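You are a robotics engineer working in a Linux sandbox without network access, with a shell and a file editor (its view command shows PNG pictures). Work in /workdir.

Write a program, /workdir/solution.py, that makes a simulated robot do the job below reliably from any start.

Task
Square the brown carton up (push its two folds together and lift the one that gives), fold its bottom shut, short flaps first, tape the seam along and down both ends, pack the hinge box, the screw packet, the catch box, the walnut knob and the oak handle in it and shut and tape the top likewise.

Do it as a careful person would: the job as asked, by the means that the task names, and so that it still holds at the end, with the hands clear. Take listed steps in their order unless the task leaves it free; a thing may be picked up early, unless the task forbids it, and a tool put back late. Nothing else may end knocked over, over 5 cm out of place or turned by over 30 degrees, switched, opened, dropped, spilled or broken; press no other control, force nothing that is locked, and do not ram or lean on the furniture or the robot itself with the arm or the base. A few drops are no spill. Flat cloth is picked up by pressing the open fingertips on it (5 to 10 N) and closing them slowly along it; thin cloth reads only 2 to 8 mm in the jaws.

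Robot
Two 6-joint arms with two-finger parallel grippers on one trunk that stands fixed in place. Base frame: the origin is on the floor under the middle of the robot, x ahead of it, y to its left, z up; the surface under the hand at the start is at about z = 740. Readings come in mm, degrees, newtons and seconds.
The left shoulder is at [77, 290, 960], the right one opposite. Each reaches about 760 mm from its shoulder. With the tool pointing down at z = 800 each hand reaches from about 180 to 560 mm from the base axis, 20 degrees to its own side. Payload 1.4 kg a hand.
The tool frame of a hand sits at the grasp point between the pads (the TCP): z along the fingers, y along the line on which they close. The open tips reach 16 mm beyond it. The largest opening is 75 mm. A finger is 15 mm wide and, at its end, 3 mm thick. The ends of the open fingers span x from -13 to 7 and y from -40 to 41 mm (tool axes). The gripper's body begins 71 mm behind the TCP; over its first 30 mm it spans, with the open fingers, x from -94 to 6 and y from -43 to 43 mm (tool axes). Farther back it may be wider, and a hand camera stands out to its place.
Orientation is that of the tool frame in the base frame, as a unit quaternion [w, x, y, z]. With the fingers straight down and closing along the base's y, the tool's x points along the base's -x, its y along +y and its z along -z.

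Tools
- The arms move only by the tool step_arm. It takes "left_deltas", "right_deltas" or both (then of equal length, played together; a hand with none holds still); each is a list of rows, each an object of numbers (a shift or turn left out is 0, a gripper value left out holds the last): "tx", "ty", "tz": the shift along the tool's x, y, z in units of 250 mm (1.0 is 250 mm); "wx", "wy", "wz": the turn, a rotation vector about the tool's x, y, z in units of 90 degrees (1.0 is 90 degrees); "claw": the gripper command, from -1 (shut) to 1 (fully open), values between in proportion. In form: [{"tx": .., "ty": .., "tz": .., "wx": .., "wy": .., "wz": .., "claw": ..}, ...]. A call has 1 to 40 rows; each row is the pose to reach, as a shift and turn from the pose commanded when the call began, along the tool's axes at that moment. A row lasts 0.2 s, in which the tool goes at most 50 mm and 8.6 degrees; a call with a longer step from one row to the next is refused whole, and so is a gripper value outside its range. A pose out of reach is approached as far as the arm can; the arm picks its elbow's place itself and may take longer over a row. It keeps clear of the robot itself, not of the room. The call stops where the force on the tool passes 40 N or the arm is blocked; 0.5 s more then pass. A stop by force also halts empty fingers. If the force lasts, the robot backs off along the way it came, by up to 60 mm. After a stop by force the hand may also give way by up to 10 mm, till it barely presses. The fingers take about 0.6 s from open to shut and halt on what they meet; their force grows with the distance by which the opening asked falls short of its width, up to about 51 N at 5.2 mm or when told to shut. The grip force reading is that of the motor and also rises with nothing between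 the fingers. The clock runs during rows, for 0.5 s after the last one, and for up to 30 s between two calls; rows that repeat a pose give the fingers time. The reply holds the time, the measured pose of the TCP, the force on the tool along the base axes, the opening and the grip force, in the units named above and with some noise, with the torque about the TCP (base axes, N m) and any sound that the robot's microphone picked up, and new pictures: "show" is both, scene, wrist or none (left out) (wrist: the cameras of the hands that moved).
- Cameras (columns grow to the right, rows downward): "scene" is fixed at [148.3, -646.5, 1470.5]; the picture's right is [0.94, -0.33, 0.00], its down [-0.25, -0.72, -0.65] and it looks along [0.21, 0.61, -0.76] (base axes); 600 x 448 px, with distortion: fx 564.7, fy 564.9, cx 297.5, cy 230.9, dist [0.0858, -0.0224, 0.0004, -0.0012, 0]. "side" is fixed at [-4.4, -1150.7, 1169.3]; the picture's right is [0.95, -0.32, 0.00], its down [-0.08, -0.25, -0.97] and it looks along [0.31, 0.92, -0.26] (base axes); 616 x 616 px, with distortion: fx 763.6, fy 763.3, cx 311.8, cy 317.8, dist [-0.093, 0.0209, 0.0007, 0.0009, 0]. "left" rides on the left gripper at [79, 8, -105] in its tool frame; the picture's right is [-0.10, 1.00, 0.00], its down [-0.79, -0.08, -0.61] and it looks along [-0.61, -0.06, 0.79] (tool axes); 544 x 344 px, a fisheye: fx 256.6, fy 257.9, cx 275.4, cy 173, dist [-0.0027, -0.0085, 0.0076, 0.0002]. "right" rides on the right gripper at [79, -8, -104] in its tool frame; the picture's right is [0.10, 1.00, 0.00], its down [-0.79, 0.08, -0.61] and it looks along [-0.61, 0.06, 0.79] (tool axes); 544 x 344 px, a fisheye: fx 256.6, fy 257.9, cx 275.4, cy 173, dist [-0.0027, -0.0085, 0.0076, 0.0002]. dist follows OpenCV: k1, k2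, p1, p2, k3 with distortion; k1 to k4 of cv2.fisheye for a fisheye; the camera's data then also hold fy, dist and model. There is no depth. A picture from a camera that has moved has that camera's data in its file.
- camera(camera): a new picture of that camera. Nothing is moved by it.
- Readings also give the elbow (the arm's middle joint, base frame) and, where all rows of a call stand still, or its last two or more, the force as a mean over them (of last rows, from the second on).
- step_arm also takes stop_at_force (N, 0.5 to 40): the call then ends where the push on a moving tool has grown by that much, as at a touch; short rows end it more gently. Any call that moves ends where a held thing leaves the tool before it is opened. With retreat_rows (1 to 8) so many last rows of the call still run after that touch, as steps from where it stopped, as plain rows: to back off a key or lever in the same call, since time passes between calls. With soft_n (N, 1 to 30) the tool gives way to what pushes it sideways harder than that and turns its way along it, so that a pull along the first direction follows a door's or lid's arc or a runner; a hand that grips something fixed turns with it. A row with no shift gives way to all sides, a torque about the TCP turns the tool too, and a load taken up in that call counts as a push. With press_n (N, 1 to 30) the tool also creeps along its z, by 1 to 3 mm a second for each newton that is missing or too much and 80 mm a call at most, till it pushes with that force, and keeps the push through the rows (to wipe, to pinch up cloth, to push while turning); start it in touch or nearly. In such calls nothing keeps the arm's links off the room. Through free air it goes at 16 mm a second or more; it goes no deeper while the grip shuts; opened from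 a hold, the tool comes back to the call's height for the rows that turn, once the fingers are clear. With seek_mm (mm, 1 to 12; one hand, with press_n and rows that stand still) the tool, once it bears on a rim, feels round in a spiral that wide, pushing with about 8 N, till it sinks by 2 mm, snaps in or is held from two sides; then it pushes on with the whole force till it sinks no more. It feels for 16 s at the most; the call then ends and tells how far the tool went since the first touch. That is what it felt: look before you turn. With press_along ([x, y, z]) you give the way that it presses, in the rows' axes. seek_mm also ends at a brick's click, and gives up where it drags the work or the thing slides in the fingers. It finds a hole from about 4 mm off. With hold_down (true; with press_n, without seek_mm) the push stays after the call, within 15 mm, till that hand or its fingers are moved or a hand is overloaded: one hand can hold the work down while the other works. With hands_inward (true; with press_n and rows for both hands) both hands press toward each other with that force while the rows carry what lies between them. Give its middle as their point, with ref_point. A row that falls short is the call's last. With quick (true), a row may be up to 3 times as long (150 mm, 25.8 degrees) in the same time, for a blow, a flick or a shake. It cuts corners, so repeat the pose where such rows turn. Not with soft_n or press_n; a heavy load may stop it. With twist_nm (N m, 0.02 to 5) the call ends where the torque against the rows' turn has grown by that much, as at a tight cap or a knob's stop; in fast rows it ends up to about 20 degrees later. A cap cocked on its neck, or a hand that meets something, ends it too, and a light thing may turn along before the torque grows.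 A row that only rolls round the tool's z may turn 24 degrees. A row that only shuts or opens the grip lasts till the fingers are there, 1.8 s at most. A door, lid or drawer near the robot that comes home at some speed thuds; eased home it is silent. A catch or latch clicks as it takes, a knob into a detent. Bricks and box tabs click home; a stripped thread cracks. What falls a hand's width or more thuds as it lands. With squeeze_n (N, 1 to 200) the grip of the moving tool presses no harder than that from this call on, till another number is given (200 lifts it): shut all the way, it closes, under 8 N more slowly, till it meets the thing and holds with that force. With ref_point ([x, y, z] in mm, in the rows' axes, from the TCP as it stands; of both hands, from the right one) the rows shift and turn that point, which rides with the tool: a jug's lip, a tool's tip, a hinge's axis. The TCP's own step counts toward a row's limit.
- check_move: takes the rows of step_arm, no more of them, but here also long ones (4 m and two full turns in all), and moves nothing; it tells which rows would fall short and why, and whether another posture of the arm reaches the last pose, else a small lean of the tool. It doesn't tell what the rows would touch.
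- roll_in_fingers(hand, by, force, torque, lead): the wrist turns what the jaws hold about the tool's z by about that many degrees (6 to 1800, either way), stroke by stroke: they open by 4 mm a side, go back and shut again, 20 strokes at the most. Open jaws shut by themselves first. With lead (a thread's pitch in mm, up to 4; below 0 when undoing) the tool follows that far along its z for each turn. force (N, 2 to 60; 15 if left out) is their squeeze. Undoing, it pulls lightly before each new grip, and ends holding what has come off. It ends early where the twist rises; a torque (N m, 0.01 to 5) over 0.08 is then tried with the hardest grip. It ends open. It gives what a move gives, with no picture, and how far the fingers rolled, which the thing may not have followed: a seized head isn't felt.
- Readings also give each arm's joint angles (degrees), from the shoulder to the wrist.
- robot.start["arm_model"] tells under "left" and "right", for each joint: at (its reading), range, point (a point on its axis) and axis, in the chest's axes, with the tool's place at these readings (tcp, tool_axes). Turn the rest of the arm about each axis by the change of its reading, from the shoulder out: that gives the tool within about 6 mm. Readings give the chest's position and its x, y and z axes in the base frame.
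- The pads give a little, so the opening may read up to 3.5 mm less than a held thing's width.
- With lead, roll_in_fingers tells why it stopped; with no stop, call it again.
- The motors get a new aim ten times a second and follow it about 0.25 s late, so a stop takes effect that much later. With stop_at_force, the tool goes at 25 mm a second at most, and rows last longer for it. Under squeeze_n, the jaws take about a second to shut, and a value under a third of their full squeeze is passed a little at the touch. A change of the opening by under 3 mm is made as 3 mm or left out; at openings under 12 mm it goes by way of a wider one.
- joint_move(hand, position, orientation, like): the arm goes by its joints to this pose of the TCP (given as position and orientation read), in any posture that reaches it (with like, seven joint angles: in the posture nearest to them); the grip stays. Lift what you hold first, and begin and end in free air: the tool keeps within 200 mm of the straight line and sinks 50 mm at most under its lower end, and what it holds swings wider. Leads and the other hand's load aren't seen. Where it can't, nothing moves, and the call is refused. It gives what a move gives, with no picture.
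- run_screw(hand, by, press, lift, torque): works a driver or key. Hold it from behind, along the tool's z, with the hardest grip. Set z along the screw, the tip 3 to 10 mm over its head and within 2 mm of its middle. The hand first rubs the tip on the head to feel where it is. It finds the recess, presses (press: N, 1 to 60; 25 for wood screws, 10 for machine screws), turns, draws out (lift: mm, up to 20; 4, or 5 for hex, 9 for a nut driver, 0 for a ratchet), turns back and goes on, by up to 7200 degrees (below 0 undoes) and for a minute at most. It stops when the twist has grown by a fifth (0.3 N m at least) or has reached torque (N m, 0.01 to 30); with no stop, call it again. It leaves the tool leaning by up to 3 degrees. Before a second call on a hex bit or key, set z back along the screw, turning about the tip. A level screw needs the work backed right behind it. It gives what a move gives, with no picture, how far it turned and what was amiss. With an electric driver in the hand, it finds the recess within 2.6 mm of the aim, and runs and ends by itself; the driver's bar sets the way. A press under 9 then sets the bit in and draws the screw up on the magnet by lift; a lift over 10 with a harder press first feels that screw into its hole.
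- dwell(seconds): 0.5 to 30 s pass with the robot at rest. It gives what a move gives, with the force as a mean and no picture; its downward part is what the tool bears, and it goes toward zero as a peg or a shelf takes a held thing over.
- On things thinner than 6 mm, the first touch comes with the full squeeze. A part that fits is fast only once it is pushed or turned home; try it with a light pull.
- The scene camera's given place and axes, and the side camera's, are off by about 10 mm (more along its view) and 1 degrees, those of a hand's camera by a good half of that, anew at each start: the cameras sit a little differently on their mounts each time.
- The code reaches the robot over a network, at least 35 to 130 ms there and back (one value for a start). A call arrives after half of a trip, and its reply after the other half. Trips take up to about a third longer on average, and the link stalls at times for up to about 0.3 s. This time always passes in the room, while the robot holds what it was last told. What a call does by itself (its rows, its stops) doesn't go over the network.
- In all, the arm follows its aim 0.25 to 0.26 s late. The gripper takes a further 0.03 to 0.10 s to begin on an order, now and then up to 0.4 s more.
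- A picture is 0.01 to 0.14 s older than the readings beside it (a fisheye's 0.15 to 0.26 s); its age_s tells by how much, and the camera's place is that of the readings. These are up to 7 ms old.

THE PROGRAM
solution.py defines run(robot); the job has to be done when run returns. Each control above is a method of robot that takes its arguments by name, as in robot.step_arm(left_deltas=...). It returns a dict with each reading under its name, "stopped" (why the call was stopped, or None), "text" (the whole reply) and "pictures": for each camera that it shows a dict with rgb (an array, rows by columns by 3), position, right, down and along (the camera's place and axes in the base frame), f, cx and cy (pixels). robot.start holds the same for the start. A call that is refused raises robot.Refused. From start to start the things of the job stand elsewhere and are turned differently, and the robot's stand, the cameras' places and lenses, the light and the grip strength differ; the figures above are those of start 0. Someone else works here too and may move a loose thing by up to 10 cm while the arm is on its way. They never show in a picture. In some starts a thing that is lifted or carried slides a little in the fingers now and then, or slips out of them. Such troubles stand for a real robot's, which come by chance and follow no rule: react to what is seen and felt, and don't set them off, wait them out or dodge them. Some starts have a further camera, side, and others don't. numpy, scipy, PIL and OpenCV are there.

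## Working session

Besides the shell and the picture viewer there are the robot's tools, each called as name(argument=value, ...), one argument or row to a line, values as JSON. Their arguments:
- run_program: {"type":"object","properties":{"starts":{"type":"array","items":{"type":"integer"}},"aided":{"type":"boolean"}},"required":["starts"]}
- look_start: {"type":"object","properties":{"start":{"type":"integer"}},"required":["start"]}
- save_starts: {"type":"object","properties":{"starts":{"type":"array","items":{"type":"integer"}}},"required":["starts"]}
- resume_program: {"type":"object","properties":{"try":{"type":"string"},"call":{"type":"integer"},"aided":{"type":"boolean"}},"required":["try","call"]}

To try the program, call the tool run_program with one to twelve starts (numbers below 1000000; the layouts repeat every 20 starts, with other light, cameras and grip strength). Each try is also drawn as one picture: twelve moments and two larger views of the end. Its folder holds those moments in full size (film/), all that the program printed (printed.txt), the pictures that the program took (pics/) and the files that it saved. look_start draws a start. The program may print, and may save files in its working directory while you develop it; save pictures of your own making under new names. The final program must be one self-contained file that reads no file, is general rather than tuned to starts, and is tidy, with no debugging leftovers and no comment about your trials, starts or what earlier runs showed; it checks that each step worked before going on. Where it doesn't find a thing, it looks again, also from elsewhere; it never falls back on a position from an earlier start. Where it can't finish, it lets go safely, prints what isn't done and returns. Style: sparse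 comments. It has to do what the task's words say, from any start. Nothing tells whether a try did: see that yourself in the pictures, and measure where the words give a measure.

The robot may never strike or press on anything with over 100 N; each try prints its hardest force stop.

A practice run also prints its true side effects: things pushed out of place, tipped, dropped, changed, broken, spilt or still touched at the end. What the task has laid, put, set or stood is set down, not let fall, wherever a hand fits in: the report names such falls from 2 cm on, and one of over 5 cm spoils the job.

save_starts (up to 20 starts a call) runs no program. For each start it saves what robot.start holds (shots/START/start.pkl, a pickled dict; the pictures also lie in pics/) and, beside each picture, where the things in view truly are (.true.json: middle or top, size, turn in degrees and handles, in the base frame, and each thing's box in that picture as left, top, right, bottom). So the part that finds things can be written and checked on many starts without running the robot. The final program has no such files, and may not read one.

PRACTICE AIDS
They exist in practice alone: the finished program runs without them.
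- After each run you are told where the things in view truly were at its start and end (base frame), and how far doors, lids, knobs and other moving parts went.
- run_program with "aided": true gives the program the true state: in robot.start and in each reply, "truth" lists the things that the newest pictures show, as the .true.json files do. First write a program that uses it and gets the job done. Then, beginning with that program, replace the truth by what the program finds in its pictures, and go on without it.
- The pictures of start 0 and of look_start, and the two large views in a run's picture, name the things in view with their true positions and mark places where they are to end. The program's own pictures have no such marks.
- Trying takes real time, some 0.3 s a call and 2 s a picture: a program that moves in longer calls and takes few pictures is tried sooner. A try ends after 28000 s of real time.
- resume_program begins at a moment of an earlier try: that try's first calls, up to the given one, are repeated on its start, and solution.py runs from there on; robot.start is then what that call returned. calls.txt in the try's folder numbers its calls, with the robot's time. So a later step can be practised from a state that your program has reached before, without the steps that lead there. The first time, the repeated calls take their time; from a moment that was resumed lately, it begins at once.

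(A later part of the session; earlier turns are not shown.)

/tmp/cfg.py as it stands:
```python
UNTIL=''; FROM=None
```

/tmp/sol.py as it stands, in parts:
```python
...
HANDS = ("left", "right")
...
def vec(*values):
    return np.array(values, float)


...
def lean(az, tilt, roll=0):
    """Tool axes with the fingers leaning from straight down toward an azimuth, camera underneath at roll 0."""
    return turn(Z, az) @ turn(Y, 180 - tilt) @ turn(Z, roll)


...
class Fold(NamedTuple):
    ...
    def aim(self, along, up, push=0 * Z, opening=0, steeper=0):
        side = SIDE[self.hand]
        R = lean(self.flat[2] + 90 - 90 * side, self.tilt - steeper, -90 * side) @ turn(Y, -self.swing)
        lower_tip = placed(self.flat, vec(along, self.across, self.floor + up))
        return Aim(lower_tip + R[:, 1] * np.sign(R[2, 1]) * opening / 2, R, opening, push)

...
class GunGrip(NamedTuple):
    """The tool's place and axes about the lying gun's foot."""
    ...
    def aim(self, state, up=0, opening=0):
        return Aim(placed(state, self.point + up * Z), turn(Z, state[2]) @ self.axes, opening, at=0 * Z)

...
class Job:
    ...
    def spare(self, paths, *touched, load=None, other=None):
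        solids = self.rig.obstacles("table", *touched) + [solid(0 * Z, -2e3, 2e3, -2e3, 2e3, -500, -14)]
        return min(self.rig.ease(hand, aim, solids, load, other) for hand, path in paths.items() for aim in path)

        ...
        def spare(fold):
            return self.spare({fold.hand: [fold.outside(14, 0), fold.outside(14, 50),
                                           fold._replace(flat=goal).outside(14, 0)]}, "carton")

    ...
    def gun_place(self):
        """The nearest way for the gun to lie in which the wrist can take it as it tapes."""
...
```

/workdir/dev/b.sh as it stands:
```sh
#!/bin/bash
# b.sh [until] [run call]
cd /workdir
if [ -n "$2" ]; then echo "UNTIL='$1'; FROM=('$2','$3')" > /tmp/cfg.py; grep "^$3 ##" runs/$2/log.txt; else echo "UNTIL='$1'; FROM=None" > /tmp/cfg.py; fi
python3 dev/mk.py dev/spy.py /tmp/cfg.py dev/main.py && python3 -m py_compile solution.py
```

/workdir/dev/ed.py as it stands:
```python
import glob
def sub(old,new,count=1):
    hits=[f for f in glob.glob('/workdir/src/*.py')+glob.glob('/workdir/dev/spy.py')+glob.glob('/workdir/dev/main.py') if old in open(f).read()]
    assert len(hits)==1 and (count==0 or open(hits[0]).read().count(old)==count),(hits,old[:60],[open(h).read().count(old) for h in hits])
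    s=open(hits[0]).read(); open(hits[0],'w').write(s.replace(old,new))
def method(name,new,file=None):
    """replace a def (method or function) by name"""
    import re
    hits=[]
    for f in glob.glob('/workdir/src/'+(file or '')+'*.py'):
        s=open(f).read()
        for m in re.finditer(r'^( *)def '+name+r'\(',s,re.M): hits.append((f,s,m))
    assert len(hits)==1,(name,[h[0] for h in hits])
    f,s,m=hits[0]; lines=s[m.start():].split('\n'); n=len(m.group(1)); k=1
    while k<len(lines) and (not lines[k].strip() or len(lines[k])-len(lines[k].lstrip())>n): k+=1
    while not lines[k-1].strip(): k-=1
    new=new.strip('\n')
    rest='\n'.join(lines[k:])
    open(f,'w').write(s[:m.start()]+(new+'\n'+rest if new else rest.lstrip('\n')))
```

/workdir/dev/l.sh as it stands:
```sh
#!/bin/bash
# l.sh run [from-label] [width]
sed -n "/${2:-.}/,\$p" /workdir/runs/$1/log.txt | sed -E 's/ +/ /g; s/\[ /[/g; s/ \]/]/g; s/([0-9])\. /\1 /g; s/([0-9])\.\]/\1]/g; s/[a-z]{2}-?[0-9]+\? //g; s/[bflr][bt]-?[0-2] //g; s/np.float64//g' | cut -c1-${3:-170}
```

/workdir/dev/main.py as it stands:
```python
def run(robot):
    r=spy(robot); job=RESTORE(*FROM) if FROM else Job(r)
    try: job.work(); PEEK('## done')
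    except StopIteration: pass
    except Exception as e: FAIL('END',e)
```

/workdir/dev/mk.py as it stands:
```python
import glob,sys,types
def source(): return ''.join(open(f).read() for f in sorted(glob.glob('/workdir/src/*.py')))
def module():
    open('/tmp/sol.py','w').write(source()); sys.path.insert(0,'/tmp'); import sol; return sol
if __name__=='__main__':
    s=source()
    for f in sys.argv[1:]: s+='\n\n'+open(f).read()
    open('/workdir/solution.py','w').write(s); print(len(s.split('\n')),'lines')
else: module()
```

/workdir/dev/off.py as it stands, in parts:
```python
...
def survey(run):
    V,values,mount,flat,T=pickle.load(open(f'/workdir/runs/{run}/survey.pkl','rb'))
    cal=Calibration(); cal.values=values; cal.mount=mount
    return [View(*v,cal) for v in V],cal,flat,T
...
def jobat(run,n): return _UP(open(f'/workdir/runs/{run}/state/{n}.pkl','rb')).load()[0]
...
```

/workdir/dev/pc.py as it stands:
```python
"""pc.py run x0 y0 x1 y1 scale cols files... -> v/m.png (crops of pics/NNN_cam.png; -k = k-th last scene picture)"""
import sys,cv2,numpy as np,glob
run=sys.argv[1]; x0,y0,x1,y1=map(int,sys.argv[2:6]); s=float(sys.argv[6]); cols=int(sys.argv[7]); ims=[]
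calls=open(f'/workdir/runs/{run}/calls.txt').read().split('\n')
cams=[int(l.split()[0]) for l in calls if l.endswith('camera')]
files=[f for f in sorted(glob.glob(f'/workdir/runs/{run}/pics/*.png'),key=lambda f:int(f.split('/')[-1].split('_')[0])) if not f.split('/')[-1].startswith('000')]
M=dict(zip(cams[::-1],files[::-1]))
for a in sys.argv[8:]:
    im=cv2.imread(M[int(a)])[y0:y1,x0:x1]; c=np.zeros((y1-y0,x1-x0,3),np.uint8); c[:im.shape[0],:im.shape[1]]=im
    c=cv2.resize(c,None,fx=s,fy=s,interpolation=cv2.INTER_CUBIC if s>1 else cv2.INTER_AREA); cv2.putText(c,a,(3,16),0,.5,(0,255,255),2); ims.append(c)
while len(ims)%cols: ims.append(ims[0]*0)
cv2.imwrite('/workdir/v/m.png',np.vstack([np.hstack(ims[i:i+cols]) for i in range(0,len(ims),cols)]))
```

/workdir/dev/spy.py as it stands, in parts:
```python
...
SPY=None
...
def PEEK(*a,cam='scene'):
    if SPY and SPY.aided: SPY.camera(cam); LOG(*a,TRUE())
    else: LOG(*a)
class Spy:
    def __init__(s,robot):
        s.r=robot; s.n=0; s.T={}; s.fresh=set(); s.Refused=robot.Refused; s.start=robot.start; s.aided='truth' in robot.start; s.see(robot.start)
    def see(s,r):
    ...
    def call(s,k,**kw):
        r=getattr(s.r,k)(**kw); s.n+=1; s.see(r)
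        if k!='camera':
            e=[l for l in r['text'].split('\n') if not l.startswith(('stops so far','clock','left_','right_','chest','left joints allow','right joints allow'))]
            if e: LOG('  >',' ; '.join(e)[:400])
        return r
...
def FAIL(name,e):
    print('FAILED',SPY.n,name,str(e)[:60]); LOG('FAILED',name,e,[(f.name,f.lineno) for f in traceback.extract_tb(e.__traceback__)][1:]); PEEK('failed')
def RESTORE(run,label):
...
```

View /workdir/v/m.png

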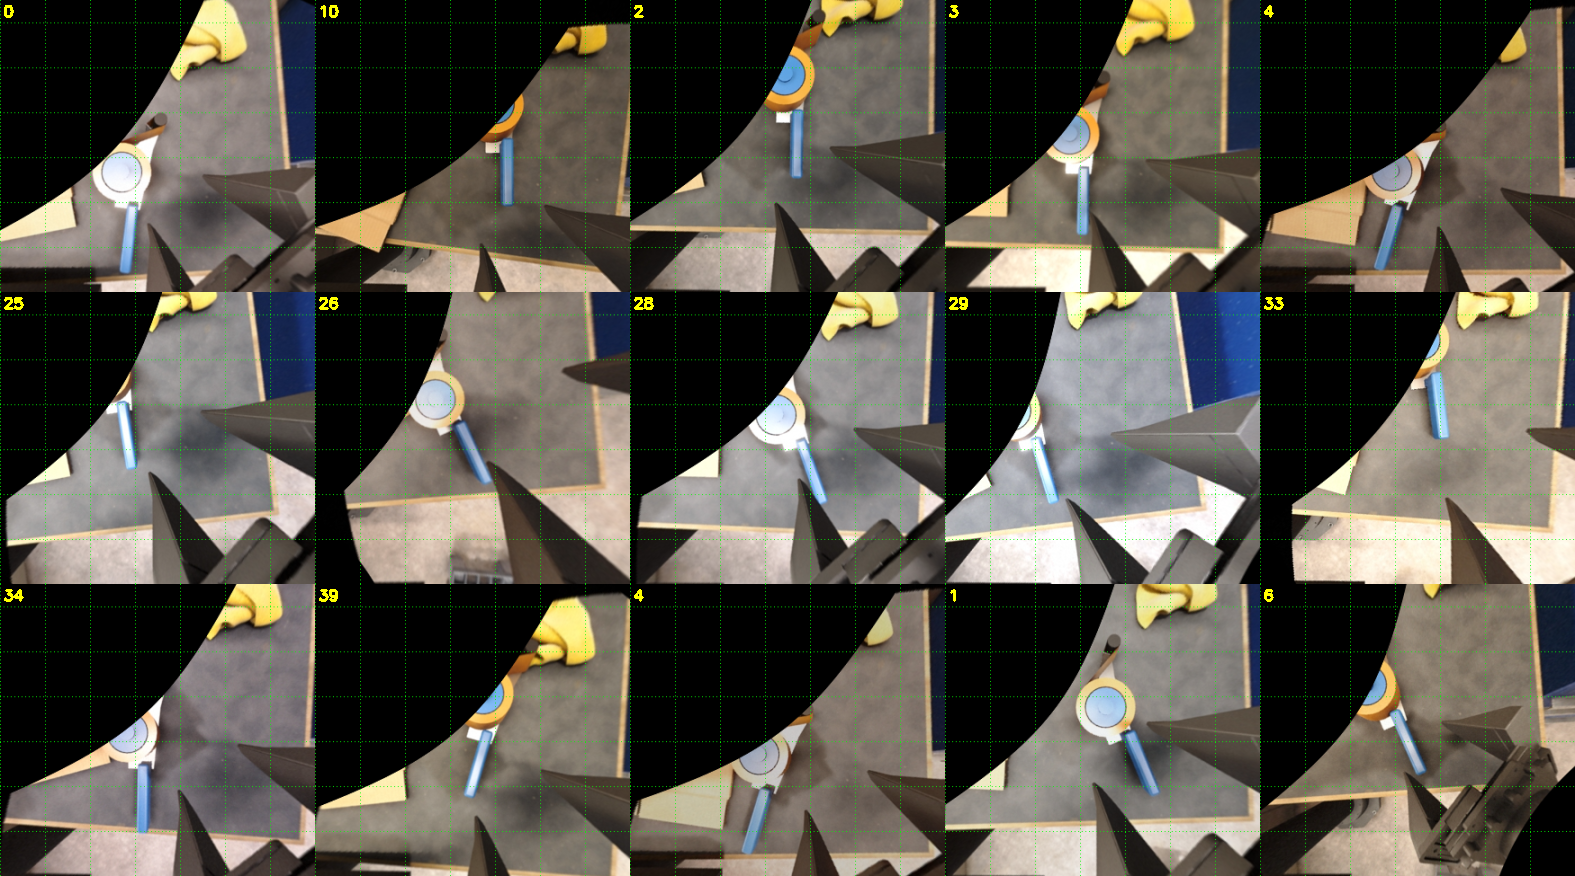

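```bash
cd /workdir && dev/l.sh 071_start4 "## turn the tape" 100 | sed 's/| C.*//' | grep -E "shift|gun" | head -12; echo; dev/l.sh 071_start33 "## fold the long" 190 | grep -E "##|box|tape \[" | head -9 | sed 's/| C.*t90//'; echo;  dev/l.sh 071_start26 "## pack" 250 | head -7 | sed 's/| C.*//'; echo; dev/l.sh 071_start28 "## tape the top" 130 | sed 's/| C.*//' | grep -vE "still|room|failed|held|laid|identify" | head -42;  python3 dev/pc.py 071_start4 0 48 600 448 1 2 154 170
```

```text
150 ## turn the tape gun 502
150 shift [330.7 -504.8 376.9] 7.33
152 gun [335.3 -506 341.9] 0.99 0.94 | [334, -498, 769] -17 t0
153 FAILED turn the tape gun a move ended early: stopped in row 9 (right hand): the force on the too
166 ## turn the tape gun 543
166 shift [335.3 -506 376.9] 11.80
168 gun [335.7 -506.3 341.8] 0.99 0.95 | [335, -499, 769] -17 t0
169 FAILED turn the tape gun a move ended early: stopped in row 9 (right hand): the force on the too
182 ## turn the tape gun 584
182 shift [335.7 -506.3 376.8] 12.26
184 gun [336.8 -506.4 341.8] 0.99 0.95 | [335, -499, 769] -17 t0
186 gun held 21.80 [0 -0.4 3.2]

172 ## fold the long bottom flaps 529
186 box [390 -177 -47.3 -3.9 48.1 90 48.6 90] 0.89 | [390.5 -177] -48.1  bb53 fb53 lb101 rb94 lw87 rw87 
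186 ## turn the tape gun 580
195 ## tape the bottom 603
234 box [387.5 -182.5 -44.3 -3.6 90 90 90 33.7] 0.74 | [388.5 -183.5] -44.2  bb90 fb91 lb101 rb94 lw87 rw87 
234 ## fold the short bottom flaps 793
244 ## find the carton again 818
258 ## fold the short bottom flaps 850
268 ## find the carton again 878

246 ## pack the screw packet 882
247 grasp screw packet [83.8 44 -32] -177.43
247 FAILED pack the screw packet a pose is out of the left arm's reach [('pack', 1756), ('pick', 1730), ('travel', 821), ('glide', 671), ('order', 660)]
248 failed 
248 ## find the carton again 888
259 identify [(Form(rim=99, lying=False), array([425 , -90.5, -45 , 2.2, 0.4, -1.9, -10.9, 2.2]), (0.9373673036093418))] | [425.5 -94.5] -45.8 
259 room to work 17.99

380 ## tape the top 1220
383 gun [442.7 -558.2 16.4] 0.62 0.80 | [443, -556, 769] 18 t0
394 > heard: rip
395 press [-63.2 -3.9 4.2] [-0.4 -0.4 18.8] [106.2 1.5 -44.5] [4.8 -4.2 -4.7] 
396 > heard: rip
397 > heard: rip, rip
399 > heard: rip, rip, rip, rip
401 end [42.2 17.5 4] [-0.9 -0.5 18.1] [-89.6 12.2 15.5] [0.2 -1.6 6.2] 
403 edge -1 [-126.4 3.3 -16.1]
404 > heard: rip, rip, snap, rip
405 down [41.9 17.1 4.1] [-0.5 1.2 18.9] [-113.4 -0 -54.4] [-4.4 4.7 -2.7] 
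406 > heard: snap
411 ## find the carton again 1414
425 gun [484.7 -579.9 29.9] 0.75 0.93 | [482, -582, 769] 31 t0
425 ## tape the top 1443
428 gun [481.3 -585.6 29.2] 0.43 0.75 | [482, -582, 769] 31 t0
436 > stopped in row 21 (left hand): the force on the tool passed its limit at 42 N (the readings are from after the stop); the co
436 FAILED tape the top a move ended early: stopped in row 21 (left hand): the force on the tool passed its limit at 42 N (the rea
437 ## find the carton again 1476
457 ## tape the top 1527
460 gun [477.5 -592.3 28] 0.46 0.73 | [478, -590, 769] 29 t0
468 > stopped in row 21 (left hand): the force on the tool passed its limit at 43 N (the readings are from after the stop); the co
468 FAILED tape the top a move ended early: stopped in row 21 (left hand): the force on the tool passed its limit at 43 N (the rea
469 ## find the carton again 1565
489 ## tape the top 1629
492 gun [473.7 -597.1 27] 0.62 0.77 | [475, -596, 769] 28 t0
500 > stopped in row 22 (left hand): the force on the tool passed its limit at 44 N (the readings are from after the stop); the co
500 FAILED tape the top a move ended early: stopped in row 22 (left hand): the force on the tool passed its limit at 44 N (the rea
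501 ## find the carton again 1666
521 ## tape the top 1722
524 gun [474.9 -599.6 26.4] 0.75 0.77 | [475, -598, 769] 27 t0
536 press [-79 -2.2 -2.1] [-10.9 10.1 35.8] [72.9 -33.6 -117.8] [6 -5 -1.6] 
540 press [-78.7 -2.2 -1.9] [-10.4 10.1 34.6] [68.4 -42.3 -122.8] [7.6 -8.3 -3.1] 
544 press [-78.7 -2.1 -1.6] [-10.5 9.3 35.2] [66.3 -39.8 -121.2] [8.8 -9.6 -3.1] 
545 FAILED tape the top the tape's end did not stick [('tape', 1690), ('lay_tape', 1660)]
546 ## find the carton again 1852
547 FAILED find the carton again a move was refused: row 1 steps farther than a row can; nothing moved [('recover', 1835), ('let_g
548 ## find the carton again 1865
549 FAILED find the carton again a move was refused: row 1 steps farther than a row can; nothing moved [('recover', 1835), ('let_g
550 ## find the carton again 1872
551 FAILED find the carton again a move was refused: row 1 steps farther than a row can; nothing moved [('recover', 1835), ('let_g
552 ## find the carton again 1879
```

View /workdir/v/m.png

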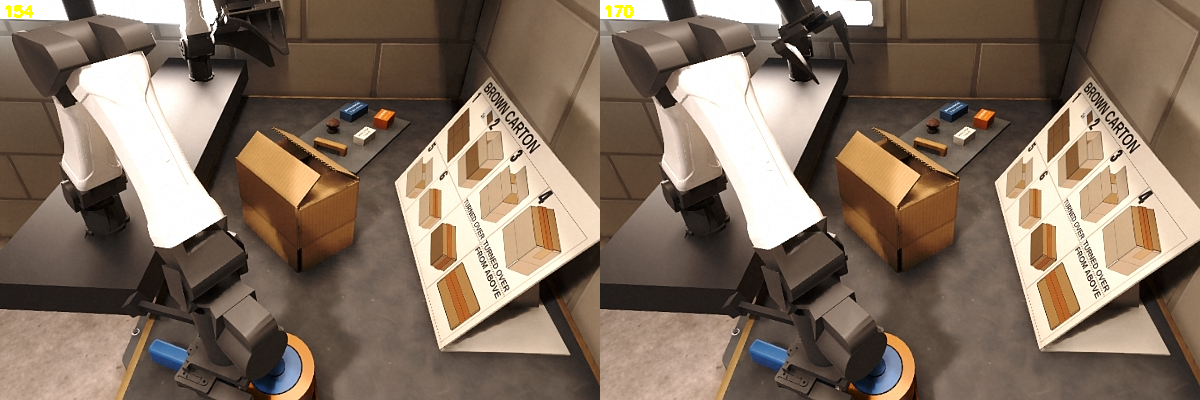

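```bash
cd /workdir && dev/py - <<'E'
from off import *
for k in (150,182):
    job=jobat('071_start4',k); goal=job.gun_place()
    print([round(job.spare({"right": [GunGrip(vec(-48, -17, 25), lean(0, t)).aim(s, up, 60) for s in (job.survey.gun, goal) for up in (0, 90)]}, "gun")) for t in (15,25,35,5)])
E
grep -hE "^[0-9]+ edge|snap" runs/071*/log.txt | sed -E 's/ +/ /g; s/^[0-9]+ //; s/> heard: //' | tr '\n' ';'; echo; grep -E "^4. (screw|oak)" runs/071_start26/log.txt | sed -E 's/ +/ /g'
for s in 4 26 28 34 39; do grep -B1 -A7 "## turn the top" runs/071_start$s/log.txt | grep -E " box|pinch| > " | sed -E 's/ +/ /g; s/\| C.*t[0-9]+ bb[^ ]* fb[^ ]* lb[^ ]* rb[^ ]*//' | cut -c1-150; done; dev/l.sh 071_start39 "## make room" 330 | head -5 | tail -3
```

```text
[-10, -23, -32, 7]
[-4, -18, -27, 12]
edge -1 [-129.9 5.5 -15.8];snap;edge -1 [-126.1 3.6 -16.4];snap;edge -1 [-126.4 3.3 -16.1];rip, rip, snap, rip;snap;edge -1 [-126.2 6.7 -10.2];snap;edge -1 [-128.6 5.4 -15.9];snap;snap, rip;edge -1 [-126.6 2.9 -18.6];rip, snap, rip;rip, snap;snap;edge -1 [-130.1 6.7 -15.8];snap;edge -1 [-126.6 6.2 -14.5];snap;edge -1 [-129.6 7.9 -14.3];snap;edge -1 [-127.4 4.2 -15.1];rip, snap, rip;snap;
46 screw packet [335.6 260.9 69.8 7. ] 0.45 0.24 | [460, 74, 763] -44 t0
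46 screw packet [363.2 278. 48.2 7. ] 0.46 0.65 | [460, 74, 763] -44 t0
46 screw packet [800.9 507.4 83.8 7.2] 0.32 0.79 | [460, 74, 763] -44 t0
46 oak handle [360.7 260.7 47.7 5.7] 0.81 0.89 | [364, 256, 760] -133 t0
255 box [ 407.3 -120.1 -73.5 3.4 -3.8 -2.8 -7.2 0.5] 0.88 | [ 410. -122.] -73.21011  bt1? ft1 lt1 rt1 lw87 rw87 
255 pinch (55, 35, -20) 26.93
263 pinched 11.50 [-1.9 -2. 5. ]  bt1 ft-11 lt1 rt1 lw87 rw87 
274 box [ 413.2 -107.8 -44. 2. -0.9 0.7 -5.1 2.1] 0.98 | [ 416.5 -106. ] -44.4  bt1 ft-1 lt1 rt1 lw87 rw87 
227 box [ 403.5 -111.8 -70.7 3.5 -5.3 -2.7 -7.5 -5.9] 0.73 | [ 400.5 -118.5] -70.41011  bt0? ft0 lt1 rt1 lw87 rw87 
227 pinch (55, 35, -20) 24.72
235 pinched 12.20 [-1.3 -0.1 4.4]  bt1 ft-11 lt1 rt1 lw87 rw87 
246 box [425.4 -89.7 -44.9 1.7 -1.6 0.3 -9.8 5.1] 0.92 | [425.5 -94.5] -45.8  bt1 ft-5 lt1 rt1 lw87 rw87 
216 box [ 422.4 -112.2 -84.2 3.3 -8.7 -0.7 -12.3 1.6] 0.83 | [ 422. -114.] -83.51011  bt0? ft1 lt1 rt1 lw87 rw87 
216 pinch (55, 35, -20) 46.85
224 pinched 9.50 [ 0. -1.6 2.9]  bt0 ft-14 lt1 rt1 lw87 rw87 
235 box [446.7 -89.9 -45.5 2.8 -3.9 -1.2 -9.4 9.8] 0.93 | [447. -90.] -45.4  bt0 ft-5 lt1 rt1 lw87 rw87 
222 box [ 393.7 -106.8 -67.5 3. -2.3 -2.4 -7.1 0.3] 0.82 | [ 392.5 -115. ] -67.21011  bt-0? ft1 lt1 rt0 lw87 rw87 
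222 pinch (55, 35, -20) 21.16
230 pinched 11.70 [-1.5 -3.9 4. ]  bt1 ft-12 lt1 rt0 lw87 rw87 
231 > stopped in row 15 (left hand): the held thing left the tool; the commanded pose is now the measured one
272 box [ 384.2 -118.1 -69. 2.1 -0.6 0.8 -7.5 -0.1] 0.82 | [ 388.5 -114.5] -69.11011  bt1? ft0 lt1 rt1 lw88 rw88 
272 pinch (55, 35, -20) 20.08
280 pinched 11.80 [-1. -2.1 4.7]  bt1 ft-10 lt1 rt1 lw88 rw88 
281 > stopped in row 14 (left hand): the held thing left the tool; the commanded pose is now the measured one
295 > left hand out of reach, approached as far as the arm can: row 21 (row 21: the arm would meet the robot's body; short by 13.0 mm and 2.0 degrees)
295 FAILED make room at the top a move ended early: out of reach [('move_box', 1360), ('carry', 1366), ('approach', 1316), ('travel', 821), ('glide', 682), ('play', 696)]
296 failed | C[316, -111, 790] y-35 t90 bb91 fb91 lb98 ft-7 lw88 
```

```bash
cd /workdir && for s in 4 28 34; do dev/l.sh 071_start$s "## pack the screw" 200 | sed 's/| C.*//' | awk '/## fold/{exit}1' | awk '/ lower /{l=$0} / box \[/&&!/grasp|catch|hinge/{b=$3" "$4" "$5} /^[0-9]+ \| /{print l; n=split($0,a,"|"); last=$0; print "     ",a[n]} END{print b,last}'; done; dev/py - <<'E'
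from ed import *
sub("PEEK('failed')","PEEK('failed',SPY.wrench)")
sub("        if k!='camera':\n","        if k!='camera':\n            s.wrench=[r.get(h+q) for h in HANDS for q in ('_wrist_force','_moment')]\n")
sub("s.r=robot;","s.r=robot; s.wrench=None;")
E
dev/b.sh "find the" 071_start4 150
```

```text
290 lower 40 [7.3 -7.2 14.3] [-2.3 3.3 7]
       [449, -177, 766] 45 t7
313 lower 40 [3.1 -2.8 8.3] [-0.7 0.6 5.2]
       [351, -76, 768] 20 t5
335 lower 35 [3.5 -5.6 16.3] [-1.8 1.5 7.1]
       [384, -103, 756] 46 t0
357 lower 35 [8 -7.9 20.7] [-2.4 3.7 9]
       [402, -136, 758] 46 t11
380 lower 40 [3.4 -1.8 3.7] [0 -1.4 -0.9]
       [406, -117, 782] 46 t1
[407.9 -105 -45.2 387 | [441, -172, 763] 44 t0 | [351, -76, 767] 20 t5 | [384, -103, 756] 46 t0 | [402, -136, 757] 46 t8 | [406, -117, 782] 46 t1
249 lower 30 [1.4 -3.1 16.2] [1.3 -1.3 6.1]
       [481, -153, 765] -134 t5
272 lower 40 [-0.9 -3.1 6.1] [2.3 -1.7 7.6]
       [384, -50, 767] 108 t5
294 lower 35 [-0.9 -5.2 13.4] [0.7 -1 9]
       [429, -94, 756] 35 t180
316 lower 35 [0.2 -3.9 11.7] [1.9 -1.2 6.6]
       [441, -118, 763] -136 t72
339 lower 40 [-1 0.4 3.3] [-0.3 1.8 1.2]
       [412, -63, 768] -134 t90
[439.9 -80.5 -46.4 346 | [474, -145, 763] -134 t0 | [381, -47, 764] 107 t0 | [431, -97, 756] 33 t180 | [439, -116, 763] -140 t61 | [412, -63, 768] -134 t90
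273 lower 35 [3.9 -5.9 14.7] [0.2 -0.3 7.3]
       [458, -147, 763] 47 t1
296 lower 40 [1.1 -2.9 6.3] [-0.9 0.9 5.7]
       [369, -48, 768] 37 t5?
317 lower 30 [-0.5 -4.1 15.8] [1.8 -1.4 7]
       [416, -79, 753] 42 t90
340 lower 40 [3.3 -5.3 9.8] [0.9 0.2 9.7]
       [422, -107, 763] 42 t47
363 lower 40 [7.1 0.3 6.9] [-1.1 2.2 4.1]
       [421, -84, 784] 44 t32
[424.3 -71.7 -43.8 370 | [452, -141, 763] 46 t0 | [368, -47, 767] 38 t4 | [415, -79, 753] 42 t90 | [424, -110, 763] 43 t58 | [421, -84, 784] 44 t32
150 ## turn the tape gun 502
1935 lines
```

resume_program(
  try="071_start4",
  call=150,
  aided=true,
)

```text
start 4: the program ran to its end; ended at 327 s after 4 calls; force stops 1, the hardest at 41 N; side effects: none; picture: runs/072_start4/film.png
truly, at the start (base frame, mm): brown carton middle [357.0, -202.0, 742.0], turned -98.0 degrees; hinge box middle [494.0, 306.0, 761.0], turned 52.0 degrees; brown carton inside top [315.0, -196.0, 808.0], turned -98.0 degrees; screw packet middle [576.0, 261.0, 763.0], turned 63.0 degrees; catch box middle [520.0, 175.0, 759.0], turned 56.0 degrees; walnut knob middle [434.0, 214.0, 765.0], turned -32.0 degrees; oak handle middle [430.0, 116.0, 760.0], turned -26.0 degrees; brown carton left bottom flap middle [284.0, -162.0, 748.0], turned to 0.0 degrees (shut 90.0, open 0.0); brown carton left wall middle [361.0, -172.0, 748.0], turned to 2.0 degrees (shut 90.0, open 0.0); brown carton front bottom flap middle [276.0, -191.0, 742.0], turned to 0.0 degrees (shut 90.0, open 0.0); brown carton left top flap middle [438.0, -183.0, 748.0], turned to 0.0 degrees (shut 90.0, open 0.0); brown carton front top flap middle [438.0, -213.0, 742.0], turned to 0.0 degrees (shut 90.0, open 0.0); brown carton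 back bottom flap middle [259.0, -320.0, 750.0], turned to 0.0 degrees (shut 90.0, open 0.0); brown carton back wall middle [339.0, -331.0, 750.0], turned to 178.0 degrees (shut 90.0, open 0.0); brown carton right bottom flap middle [258.0, -350.0, 744.0], turned to -0.0 degrees (shut 90.0, open 0.0); brown carton right wall middle [335.0, -361.0, 744.0], turned to 2.0 degrees (shut 90.0, open 0.0)
truly, at the end (base frame, mm): brown carton middle [321.0, -221.0, 854.0], turned -46.0 degrees; hinge box middle [494.0, 306.0, 761.0], turned 52.0 degrees; brown carton inside top [369.0, -175.0, 896.0], turned -46.0 degrees; screw packet middle [576.0, 261.0, 763.0], turned 63.0 degrees; catch box middle [520.0, 175.0, 759.0], turned 56.0 degrees; walnut knob middle [434.0, 214.0, 765.0], turned -32.0 degrees; oak handle middle [430.0, 116.0, 760.0], turned -26.0 degrees; blue tape gun middle [335.0, -499.0, 769.0], turned -17.0 degrees; brown carton left bottom flap middle [326.0, -131.0, 893.0], turned to 99.8 degrees (shut 90.0, open 0.0); brown carton back bottom flap middle [402.0, -151.0, 922.0], turned to 52.8 degrees (shut 90.0, open 0.0); brown carton front bottom flap middle [340.0, -203.0, 922.0], turned to 52.6 degrees (shut 90.0, open 0.0); brown carton left wall middle [304.0, -107.0, 854.0], turned to 87.1 degrees (shut 90.0, open 0.0); brown carton back wall middle [422.0, -133.0, 854.0], turned to 92.9 degrees (shut 90.0, open 0.0); brown carton right bottom flap middle [417.0, -223.0, 892.0], turned to 101.7 degrees (shut 90.0, open 0.0); brown carton front top flap middle [321.0, -221.0, 773.0], turned to 0.2 degrees (shut 90.0, open 0.0); brown carton left top flap middle [305.0, -107.0, 777.0], turned to 1.2 degrees (shut 90.0, open 0.0)
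truly, parts that move: brown carton left bottom flap turns from 90 (shut) to 0 (open) degrees: 0 at the start, 0 to 166.3 on the way, 99.8 at the end; brown carton left wall turns from 90 (shut) to 0 (open) degrees: 2 at the start, 2 to 135 on the way, 87.1 at the end; brown carton front bottom flap turns from 90 (shut) to 0 (open) degrees: 0 at the start, 0 to 90.6 on the way, 52.6 at the end; brown carton left top flap turns from 90 (shut) to 0 (open) degrees: 0 at the start, 0 to 3.4 on the way, 1.2 at the end; brown carton front top flap turns from 90 (shut) to 0 (open) degrees: 0 at the start, -0.4 to 0.7 on the way, 0.2 at the end; brown carton back bottom flap turns from 90 (shut) to 0 (open) degrees: 0 at the start, -13.6 to 90.7 on the way, 52.8 at the end; brown carton back wall turns from 90 (shut) to 0 (open) degrees: 178 at the start, 45 to 178 on the way, 92.9 at the end; brown carton right bottom flap turns from 90 (shut) to 0 (open) degrees: -0 at the start, -0 to 169.3 on the way, 101.7 at the end
FAILED 153 turn the tape gun a move ended early: stopped in row 9 (right hand): the force
```

```bash
cd /workdir && wc -l src/*.py && cat src/10_geometry.py src/20_arm.py src/30_view.py
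```

```text
   67 src/10_geometry.py
   83 src/20_arm.py
  185 src/30_view.py
  117 src/40_fit.py
  111 src/45_shapes.py
  270 src/50_rig.py
  330 src/60_survey.py
  116 src/70_moves.py
  576 src/80_job.py
 1855 total
"""Square a flat carton up, tape its bottom, pack five fittings and tape its top (mm, degrees, N)."""
import collections
import functools
import itertools
import re
from typing import NamedTuple

import cv2
import numpy as np
from scipy.spatial.transform import Rotation

X, Y, Z = np.eye(3)
HANDS = ("left", "right")
TABLE = 740
CORNERS = np.array(list(itertools.product((0, 1), repeat=3)), float)
CUBE_FACES = np.array([[0, 1, 3, 2], [4, 5, 7, 6], [0, 1, 5, 4], [2, 3, 7, 6], [0, 2, 6, 4], [1, 3, 7, 5]])


class Failed(Exception):
    """A step did not work."""


class Slipped(Failed):
    """A hand has lost what it held."""


def vec(*values):
    return np.array(values, float)


def norm(v):
    return np.linalg.norm(v, axis=-1)


def wrap(angle, period=360):
    return (angle + period / 2) % period - period / 2


def azimuth(v):
    return np.degrees(np.arctan2(v[1], v[0]))


def heading(angle):
    """Level unit vectors along an azimuth and to its left."""
    c, s = np.cos(np.radians(angle)), np.sin(np.radians(angle))
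    return vec(c, s, 0), vec(-s, c, 0)


def turn(axis, angle):
    x, y, z = axis
    k = np.array([[0, -z, y], [z, 0, -x], [-y, x, 0]])
    angle = np.radians(angle)
    return np.eye(3) + np.sin(angle) * k + (1 - np.cos(angle)) * k @ k


def turn_by(rotvec):
    angle = norm(rotvec)
    return turn(rotvec / angle, angle) if angle > 1e-9 else np.eye(3)


def lean(az, tilt, roll=0):
    """Tool axes with the fingers leaning from straight down toward an azimuth, camera underneath at roll 0."""
    return turn(Z, az) @ turn(Y, 180 - tilt) @ turn(Z, roll)


def block(x0, x1, y0, y1, z0, z1):
    return (vec(x0, y0, z0) + CORNERS * vec(x1 - x0, y1 - y0, z1 - z0))[CUBE_FACES]


# ---------------------------------------------------------------- arm kinematics

SHOULDER = {"left": vec(60, 300, 960), "right": vec(60, -300, 960)}
UPPER, FORE, WRIST, FORE_BEND = 264, 252.2, 74, 13.76
GRASP_POINT = vec(44, 0, 166.3)
TIP = 16
LIMITS = np.array([[-140, -88, 22, -88, -88, -118], [140, 118, 175, 88, 88, 118]], float)
FLANGE = np.array([[0, 0, 1], [0, 1, 0], [-1, 0, 0]], float)


def chain(hand, q):
    """TCP, tool axes, and a point on each joint's axis with its direction."""
    out, side = heading(q[0])
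    angles = np.radians([q[1], q[1] + q[2] - FORE_BEND, q[1] + q[2] + q[3]])
    links = vec(UPPER, FORE, WRIST)[:, None] * (np.sin(angles)[:, None] * out + np.cos(angles)[:, None] * Z)
    points = SHOULDER[hand] + np.cumsum([0 * out, 20 * out, *links, 0 * out], axis=0)
    pitched = turn(Z, q[0]) @ turn(Y, q[1] + q[2] + q[3] - 90)
    R = pitched @ turn(Z, q[4]) @ turn(X, q[5]) @ FLANGE
    return points[4] + R @ GRASP_POINT, R, points, np.array([Z, side, side, side, pitched[:, 2], R[:, 2]])


def forward(hand, q):
    return chain(hand, q)[:2]


def inverse(hand, p, R):
    """Joint angles for a pose; beyond reach the elbow angle runs on below its limit."""
    w = p - R @ GRASP_POINT - SHOULDER[hand]
    az = azimuth(w)
    m = turn(Z, -az) @ R @ FLANGE.T
    pitch = np.arctan2(-m[2, 0], m[0, 0])
    r, z = np.hypot(w[0], w[1]) - 20 - WRIST * np.cos(pitch), w[2] + WRIST * np.sin(pitch)
    excess = max(0, np.hypot(r, z) - (UPPER + FORE - 1))
    d = max(np.hypot(r, z) - excess, 20)
    lift = np.degrees(np.arctan2(r, z) - np.arccos((UPPER ** 2 + d * d - FORE ** 2) / (2 * UPPER * d)))
    elbow = 180 + FORE_BEND - np.degrees(np.arccos((UPPER ** 2 + FORE ** 2 - d * d) / (2 * UPPER * FORE)))
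    return vec(az, lift, elbow - excess, wrap(np.degrees(pitch) + 90 - lift - elbow),
               np.degrees(np.arcsin(np.clip(m[1, 0], -1, 1))), np.degrees(np.arctan2(-m[1, 2], m[1, 1])))


def joint_margin(q):
    return min((q - LIMITS[0]).min(), (LIMITS[1] - q).min())


FINGER_BALLS = np.array([[0, 2, 12, 4], [-5, 4, -10, 9], [-15, 7, -34, 14], [-48, 5, -48, 12], [-4, 13, -61, 10],
                         [-80, 6, -66, 13]], float)
HAND_BALLS = np.array([[-12, 26, -88, 17], [-12, -26, -88, 17], [-75, 26, -88, 17], [-75, -26, -88, 17],
                       [-40, 0, -130, 30], [82, 0, -114, 17]], float)
ARM_RADII = vec(35, 37, 52, 35, 35, 35, 55, 42, 42, 42, 55, 50)
BALL_RADII = np.r_[FINGER_BALLS[:, 3], FINGER_BALLS[:, 3], HAND_BALLS[:, 3], ARM_RADII]


def balls(hand, q, opening):
    """Centres of spheres that cover an arm, from the fingertips to its foot."""
    p, R, points, axes = chain(hand, q)
    finger = FINGER_BALLS[:, :3] + opening / 2 * Y
    t = vec(0, 0.25, 0.5, 0.75)[:, None]
    return np.vstack([p + np.vstack([finger, finger * (1, -1, 1), HAND_BALLS[:, :3]]) @ R.T,
                      points[4] + 10 * axes[4], points[4] + 66 * axes[4], points[3] + t * (points[2] - points[3]),
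                      points[2] + t * (points[1] - points[2]), points[1], points[0] - 60 * Z])


SERVO_GIVE = np.degrees(1 / vec(320, 380, 330, 13.5, 13.5, 11))
GEAR_GIVE = vec(0.04, 0.04, 0.06, 0.3, 0.3, 0.3)
GEAR_PLAY = vec(0.08, 0, 0, 0.1, 0.1, 0.1)


def torques(hand, q, point, force):
    _, _, points, axes = chain(hand, q)
    return np.cross(axes, point - points) @ force / 1000


def sag(hand, q, outer=0):
    """How far the joints yield beyond their encoders to the arm's weight and to outer torques."""
    _, R, points, axes = chain(hand, q)
    centres = np.array([(points[1] + points[2]) / 2, (points[2] + points[3]) / 2, (points[3] + points[4]) / 2,
                        points[4] + 20 * R[:, 2], points[4] + R @ vec(10, 0, 80)])
    weights = np.triu(np.ones((6, 5)), -1) * vec(12, 9, 4.5, 4, 7)
    moments = np.einsum("jm,jmk->jk", weights, centres - points[:, None]) / 1000
    torque = outer + axes[:, 1] * moments[:, 0] - axes[:, 0] * moments[:, 1]
    return GEAR_GIVE * torque + GEAR_PLAY * np.tanh(torque / 0.1)


# ---------------------------------------------------------------- pictures

def project(lens, pose, points):
    """Pixels of base-frame points; those outside the field go far off the picture."""
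    x, y, z = np.moveaxis((points - pose[0]) @ pose[1], -1, 0)
    k = lens["dist"]
    if lens["model"] == "fisheye":
        r = np.hypot(x, y) + 1e-9
        t = np.arctan2(r, z)
        s = t * np.polyval([*k[3::-1], 1], t * t) / r
        u, v, seen = x * s, y * s, t < 1.4
    else:
        a, b = x / np.maximum(z, 1), y / np.maximum(z, 1)
        r2 = a * a + b * b
        s = 1 + r2 * (k[0] + r2 * (k[1] + r2 * k[4]))
        u = a * s + 2 * k[2] * a * b + k[3] * (r2 + 2 * a * a)
        v = b * s + 2 * k[3] * a * b + k[2] * (r2 + 2 * b * b)
        seen = r2 < 1.2
    return np.where(seen[..., None], np.stack([lens["f"] * u + lens["cx"], lens["fy"] * v + lens["cy"]], -1), -1e4)


def rays(lens, pose, pixels):
    m = (np.asarray(pixels, float) - (lens["cx"], lens["cy"])) / (lens["f"], lens["fy"])
    k = lens["dist"]
    fisheye = lens["model"] == "fisheye"
    r = t = norm(m)[..., None] + 1e-9
    for _ in range(5):
        t = r / np.polyval([*k[3::-1], 1] if fisheye else [k[4], k[1], k[0], 1], t * t)
    t = t if fisheye else np.arctan(t)
    return np.concatenate([m / r * np.sin(t), np.cos(t)], -1) @ pose[1].T


def sample(image, pixels, border=0):
    uv = np.float32(pixels).reshape(-1, pixels.shape[-2], 2)
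    values = cv2.remap(image, uv[..., 0], uv[..., 1], cv2.INTER_LINEAR, borderValue=border)
    return values.reshape(pixels.shape[:-1] + image.shape[2:])


def rim_points(faces, count):
    """Points along each side of each face."""
    t = np.arange(count)[:, None] / count
    return faces[:, :, None] * (1 - t) + np.roll(faces, -1, 1)[:, :, None] * t


def silhouette(lens, pose, faces):
    mask = np.zeros(lens["rgb"].shape[:2], np.uint8)
    for outline in project(lens, pose, rim_points(faces, 6)).reshape(len(faces), -1, 2):
        outline = outline[outline[:, 0] > -1e3]
        if len(outline) > 2:
            cv2.fillPoly(mask, [np.int32(outline * 8)], 1, shift=3)
    return mask


@functools.lru_cache
def home_error(hand, *offsets):
    home = inverse(hand, SHOULDER[hand] * (0, 0.5, 1) + 320 * X, lean(0, 0))
    return forward(hand, home + offsets)[0] - forward(hand, home)[0]


class Calibration:
    """Errors of both arms (joint zeros, place, camera mount) and of the fixed camera, with their certainty."""

    ARM_SPREAD = [0.5, 0.5, 0.5, 2.5, 2.5, 1.5, 5, 5, 5, 0.4, 0.4, 0.4]
    PART = {"left": slice(0, 12), "right": slice(12, 24), "scene": slice(24, 30)}

    def __init__(self):
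        self.spread = np.r_[self.ARM_SPREAD, self.ARM_SPREAD, 8, 8, 15, 0.8, 0.8, 0.8]
        self.values = np.zeros(30)
        self.mount = {hand: np.zeros(3) for hand in HANDS}

    def arm(self, hand, change=0):
        """Joint offsets and base shift; the readings are nearly right in place at the home pose."""
        x = self.values[self.PART[hand]] + change
        return x[:6], x[6:9] - home_error(hand, *x[:6])

    def camera(self, view, change=0, slack=0):
        x = self.values[self.PART[view.name]] + change
        if view.name == "scene":
            return view.place + view.axes @ x[:3], view.axes @ turn_by(x[3:])
        offsets, shift = self.arm(view.name, change)
        p, R = forward(view.name, view.joints[view.name] + offsets + view.slack + slack)
        tilt = R @ turn_by(x[9:])
        return p + shift + TIP * R[:, 2] + tilt @ (view.place + self.mount[view.name] - TIP * Z), tilt @ view.axes


FINGER_HULL = np.array([[5, 0, 16], [-3, 0, 16], [5, 3, 16], [7, 0, -71], [7, 22, -50], [7, 22, -71], [-94, 0, -65]])
PLATFORM_TOP = np.array([[[160, -480, 860], [160, 480, 860], [-60, 480, 860], [-60, -480, 860]]], float)


class View:
    """A picture with the arms' state when it was taken. A hand camera's place is kept in tool axes."""

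    def __init__(self, name, lens, joints, openings, calibration):
        self.name, self.lens, self.openings, self.calibration = name, lens, openings, calibration
        self.joints = {hand: q + sag(hand, q) for hand, q in joints.items()}
        self.place = np.array(lens["position"], float)
        self.axes = Rotation.from_matrix(np.transpose([lens["right"], lens["down"], lens["along"]])).as_matrix()
        self.slack = np.zeros(6)
        if name in HANDS:
            p, R = forward(name, joints[name])
            self.place, self.axes = R.T @ (self.place - p), R.T @ self.axes
        self.mask_robot()
        self.tones, self.headroom = self.even_out()

    @property
    def pose(self):
        return self.calibration.camera(self)

    def mask_robot(self):
        pose, lens = self.pose, self.lens
        hidden = silhouette(lens, pose, PLATFORM_TOP)
        for hand in HANDS:
            offsets, shift = self.calibration.arm(hand)
            centres = balls(hand, self.joints[hand] + offsets, self.openings[hand]) + shift
            sizes = 1.15 * lens["f"] * (BALL_RADII + 6) / np.maximum(norm(centres - pose[0]), 40)
            first = -len(ARM_RADII) if hand == self.name else 0
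            for (u, v), size in zip(project(lens, pose, centres)[first:], sizes[first:]):
                cv2.circle(hidden, (int(u), int(v)), int(size), 1, -1)
        if self.name in HANDS:
            mount = self.calibration.mount[self.name]
            rows, columns = np.indices(hidden.shape)
            own = np.uint8((rows > lens["cy"] + 0.36 * lens["f"])
                           | (np.hypot(columns - lens["cx"], rows - lens["cy"]) > 1.08 * lens["f"]))
            for side in (1, -1):
                finger = (FINGER_HULL + self.openings[self.name] / 2 * Y) * (1, side, 1)
                pixels = project(lens, (self.place + mount, self.axes), finger)
                cv2.fillConvexPoly(own, cv2.convexHull(np.int32(pixels)), 1)
            hidden |= cv2.dilate(own, np.ones((11, 11) if mount.any() else (35, 35), np.uint8))
        self.clear = 1 - hidden

    def even_out(self):
        """Log colours relative to the bare table, freed of vignetting, and the room left up to white."""
        rgb = cv2.GaussianBlur(np.float32(self.lens["rgb"]), (0, 0), 0.7) + 8
        rows, columns = np.indices(rgb.shape[:2], np.float32)
        r2 = ((columns - self.lens["cx"]) ** 2 + (rows - self.lens["cy"]) ** 2) / self.lens["f"] ** 2
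        tones = np.log(rgb)
        if self.name in HANDS:
            inner, outer = (np.percentile(tones[ring, 0], 99.5) for ring in (r2 < 0.3, abs(r2 - 0.9) < 0.15))
            tones += np.float32(np.clip((inner - outer) / 0.7, 0, 0.3)) * r2[..., None]
        spots = np.stack(np.meshgrid(np.arange(230, 600, 12.0), np.arange(-600, 350, 12.0), [TABLE]), -1).reshape(-1, 3)
        pixels = project(self.lens, self.pose, spots)
        colours = sample(tones, pixels)[sample(np.float32(self.clear), pixels) > 0.99]
        grey = np.log(vec(108, 105, 103))
        if len(colours) > 20:
            warmth = colours[:, 0] - colours[:, 2] + (colours[:, 1] > np.log(228))
            grey = np.median(colours[warmth <= np.percentile(warmth, 40)], axis=0)
        return tones - np.float32(grey), np.clip(np.log(255) - grey[0], 0.28, 1)

    def cue(self, kind, lowest=0):
        """How much each pixel looks like a kind of surface, up to 1; NaN where the robot is in the way."""
        r, g, b = np.moveaxis(self.tones, -1, 0)
        warm, light = (r - b) / (0.2 + 0.5 * self.headroom), r / self.headroom
        value = {"card": lambda: 0.8 * (np.maximum(warm, 0) + np.clip(light, -0.3, 1)),
                 "blue": lambda: -1.2 * warm,
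                 "white": lambda: 1.3 * np.minimum(r, b) / self.headroom - np.maximum(warm - 0.25, 0),
                 "warm": lambda: np.minimum(1.2 * warm + 0.5 * np.minimum(light, 3 * warm), 1.5 + 4 * r),
                 "walnut": lambda: np.minimum((r - g) / 0.22, 1.3 - 3 * light)}[kind]()
        return np.where(self.clear, np.clip(value, lowest, 1), np.nan).astype(np.float32)


def find_mount(views):
    """How far a hand's camera sits off its given place, from the fingertips: they stay dark in all its pictures."""
    view = views[0]
    nominal = (view.place, view.axes)
    tips = np.array([[5, side * (view.openings[view.name] / 2 + 1.8), TIP] for side in (-1, 1)])
    level = np.max([np.float32(other.lens["rgb"]) @ np.float32([1.5, 0, -1]) for other in views], axis=0)
    rows, columns = np.mgrid[-8:15, -14:15]
    wedge = np.clip(np.min([rows + 0.7, 2 + 0.27 * rows - columns, 1.7 + 0.66 * rows + columns], axis=0), 0, 1)
    seen = []
    for (u, v), template in zip(np.int32(project(view.lens, nominal, tips)) - 50, (wedge, wedge[:, ::-1])):
        patch = level[v:v + 100, u:u + 100]
        patch = np.log(np.clip(patch, 40, np.percentile(patch, 60)))
        match = cv2.resize(cv2.matchTemplate(patch, np.float32(-template), cv2.TM_CCOEFF_NORMED), None, None, 3, 3,
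                           cv2.INTER_CUBIC)
        _, likeness, _, corner = cv2.minMaxLoc(match)
        if likeness < 0.7:
            raise Failed("the fingertips were not found in the hand camera")
        seen.append((vec(*corner) - 1) / 3 + (u + 14, v + 8.5))
    shift = np.zeros(3)
    for _ in range(3):
        miss, slope = slopes(lambda d: (project(view.lens, nominal, tips - shift - d) - seen).ravel(), 3)
        shift -= np.linalg.solve(slope.T @ slope + np.eye(3) / 25, slope.T @ miss + shift / 25)
    return shift
```

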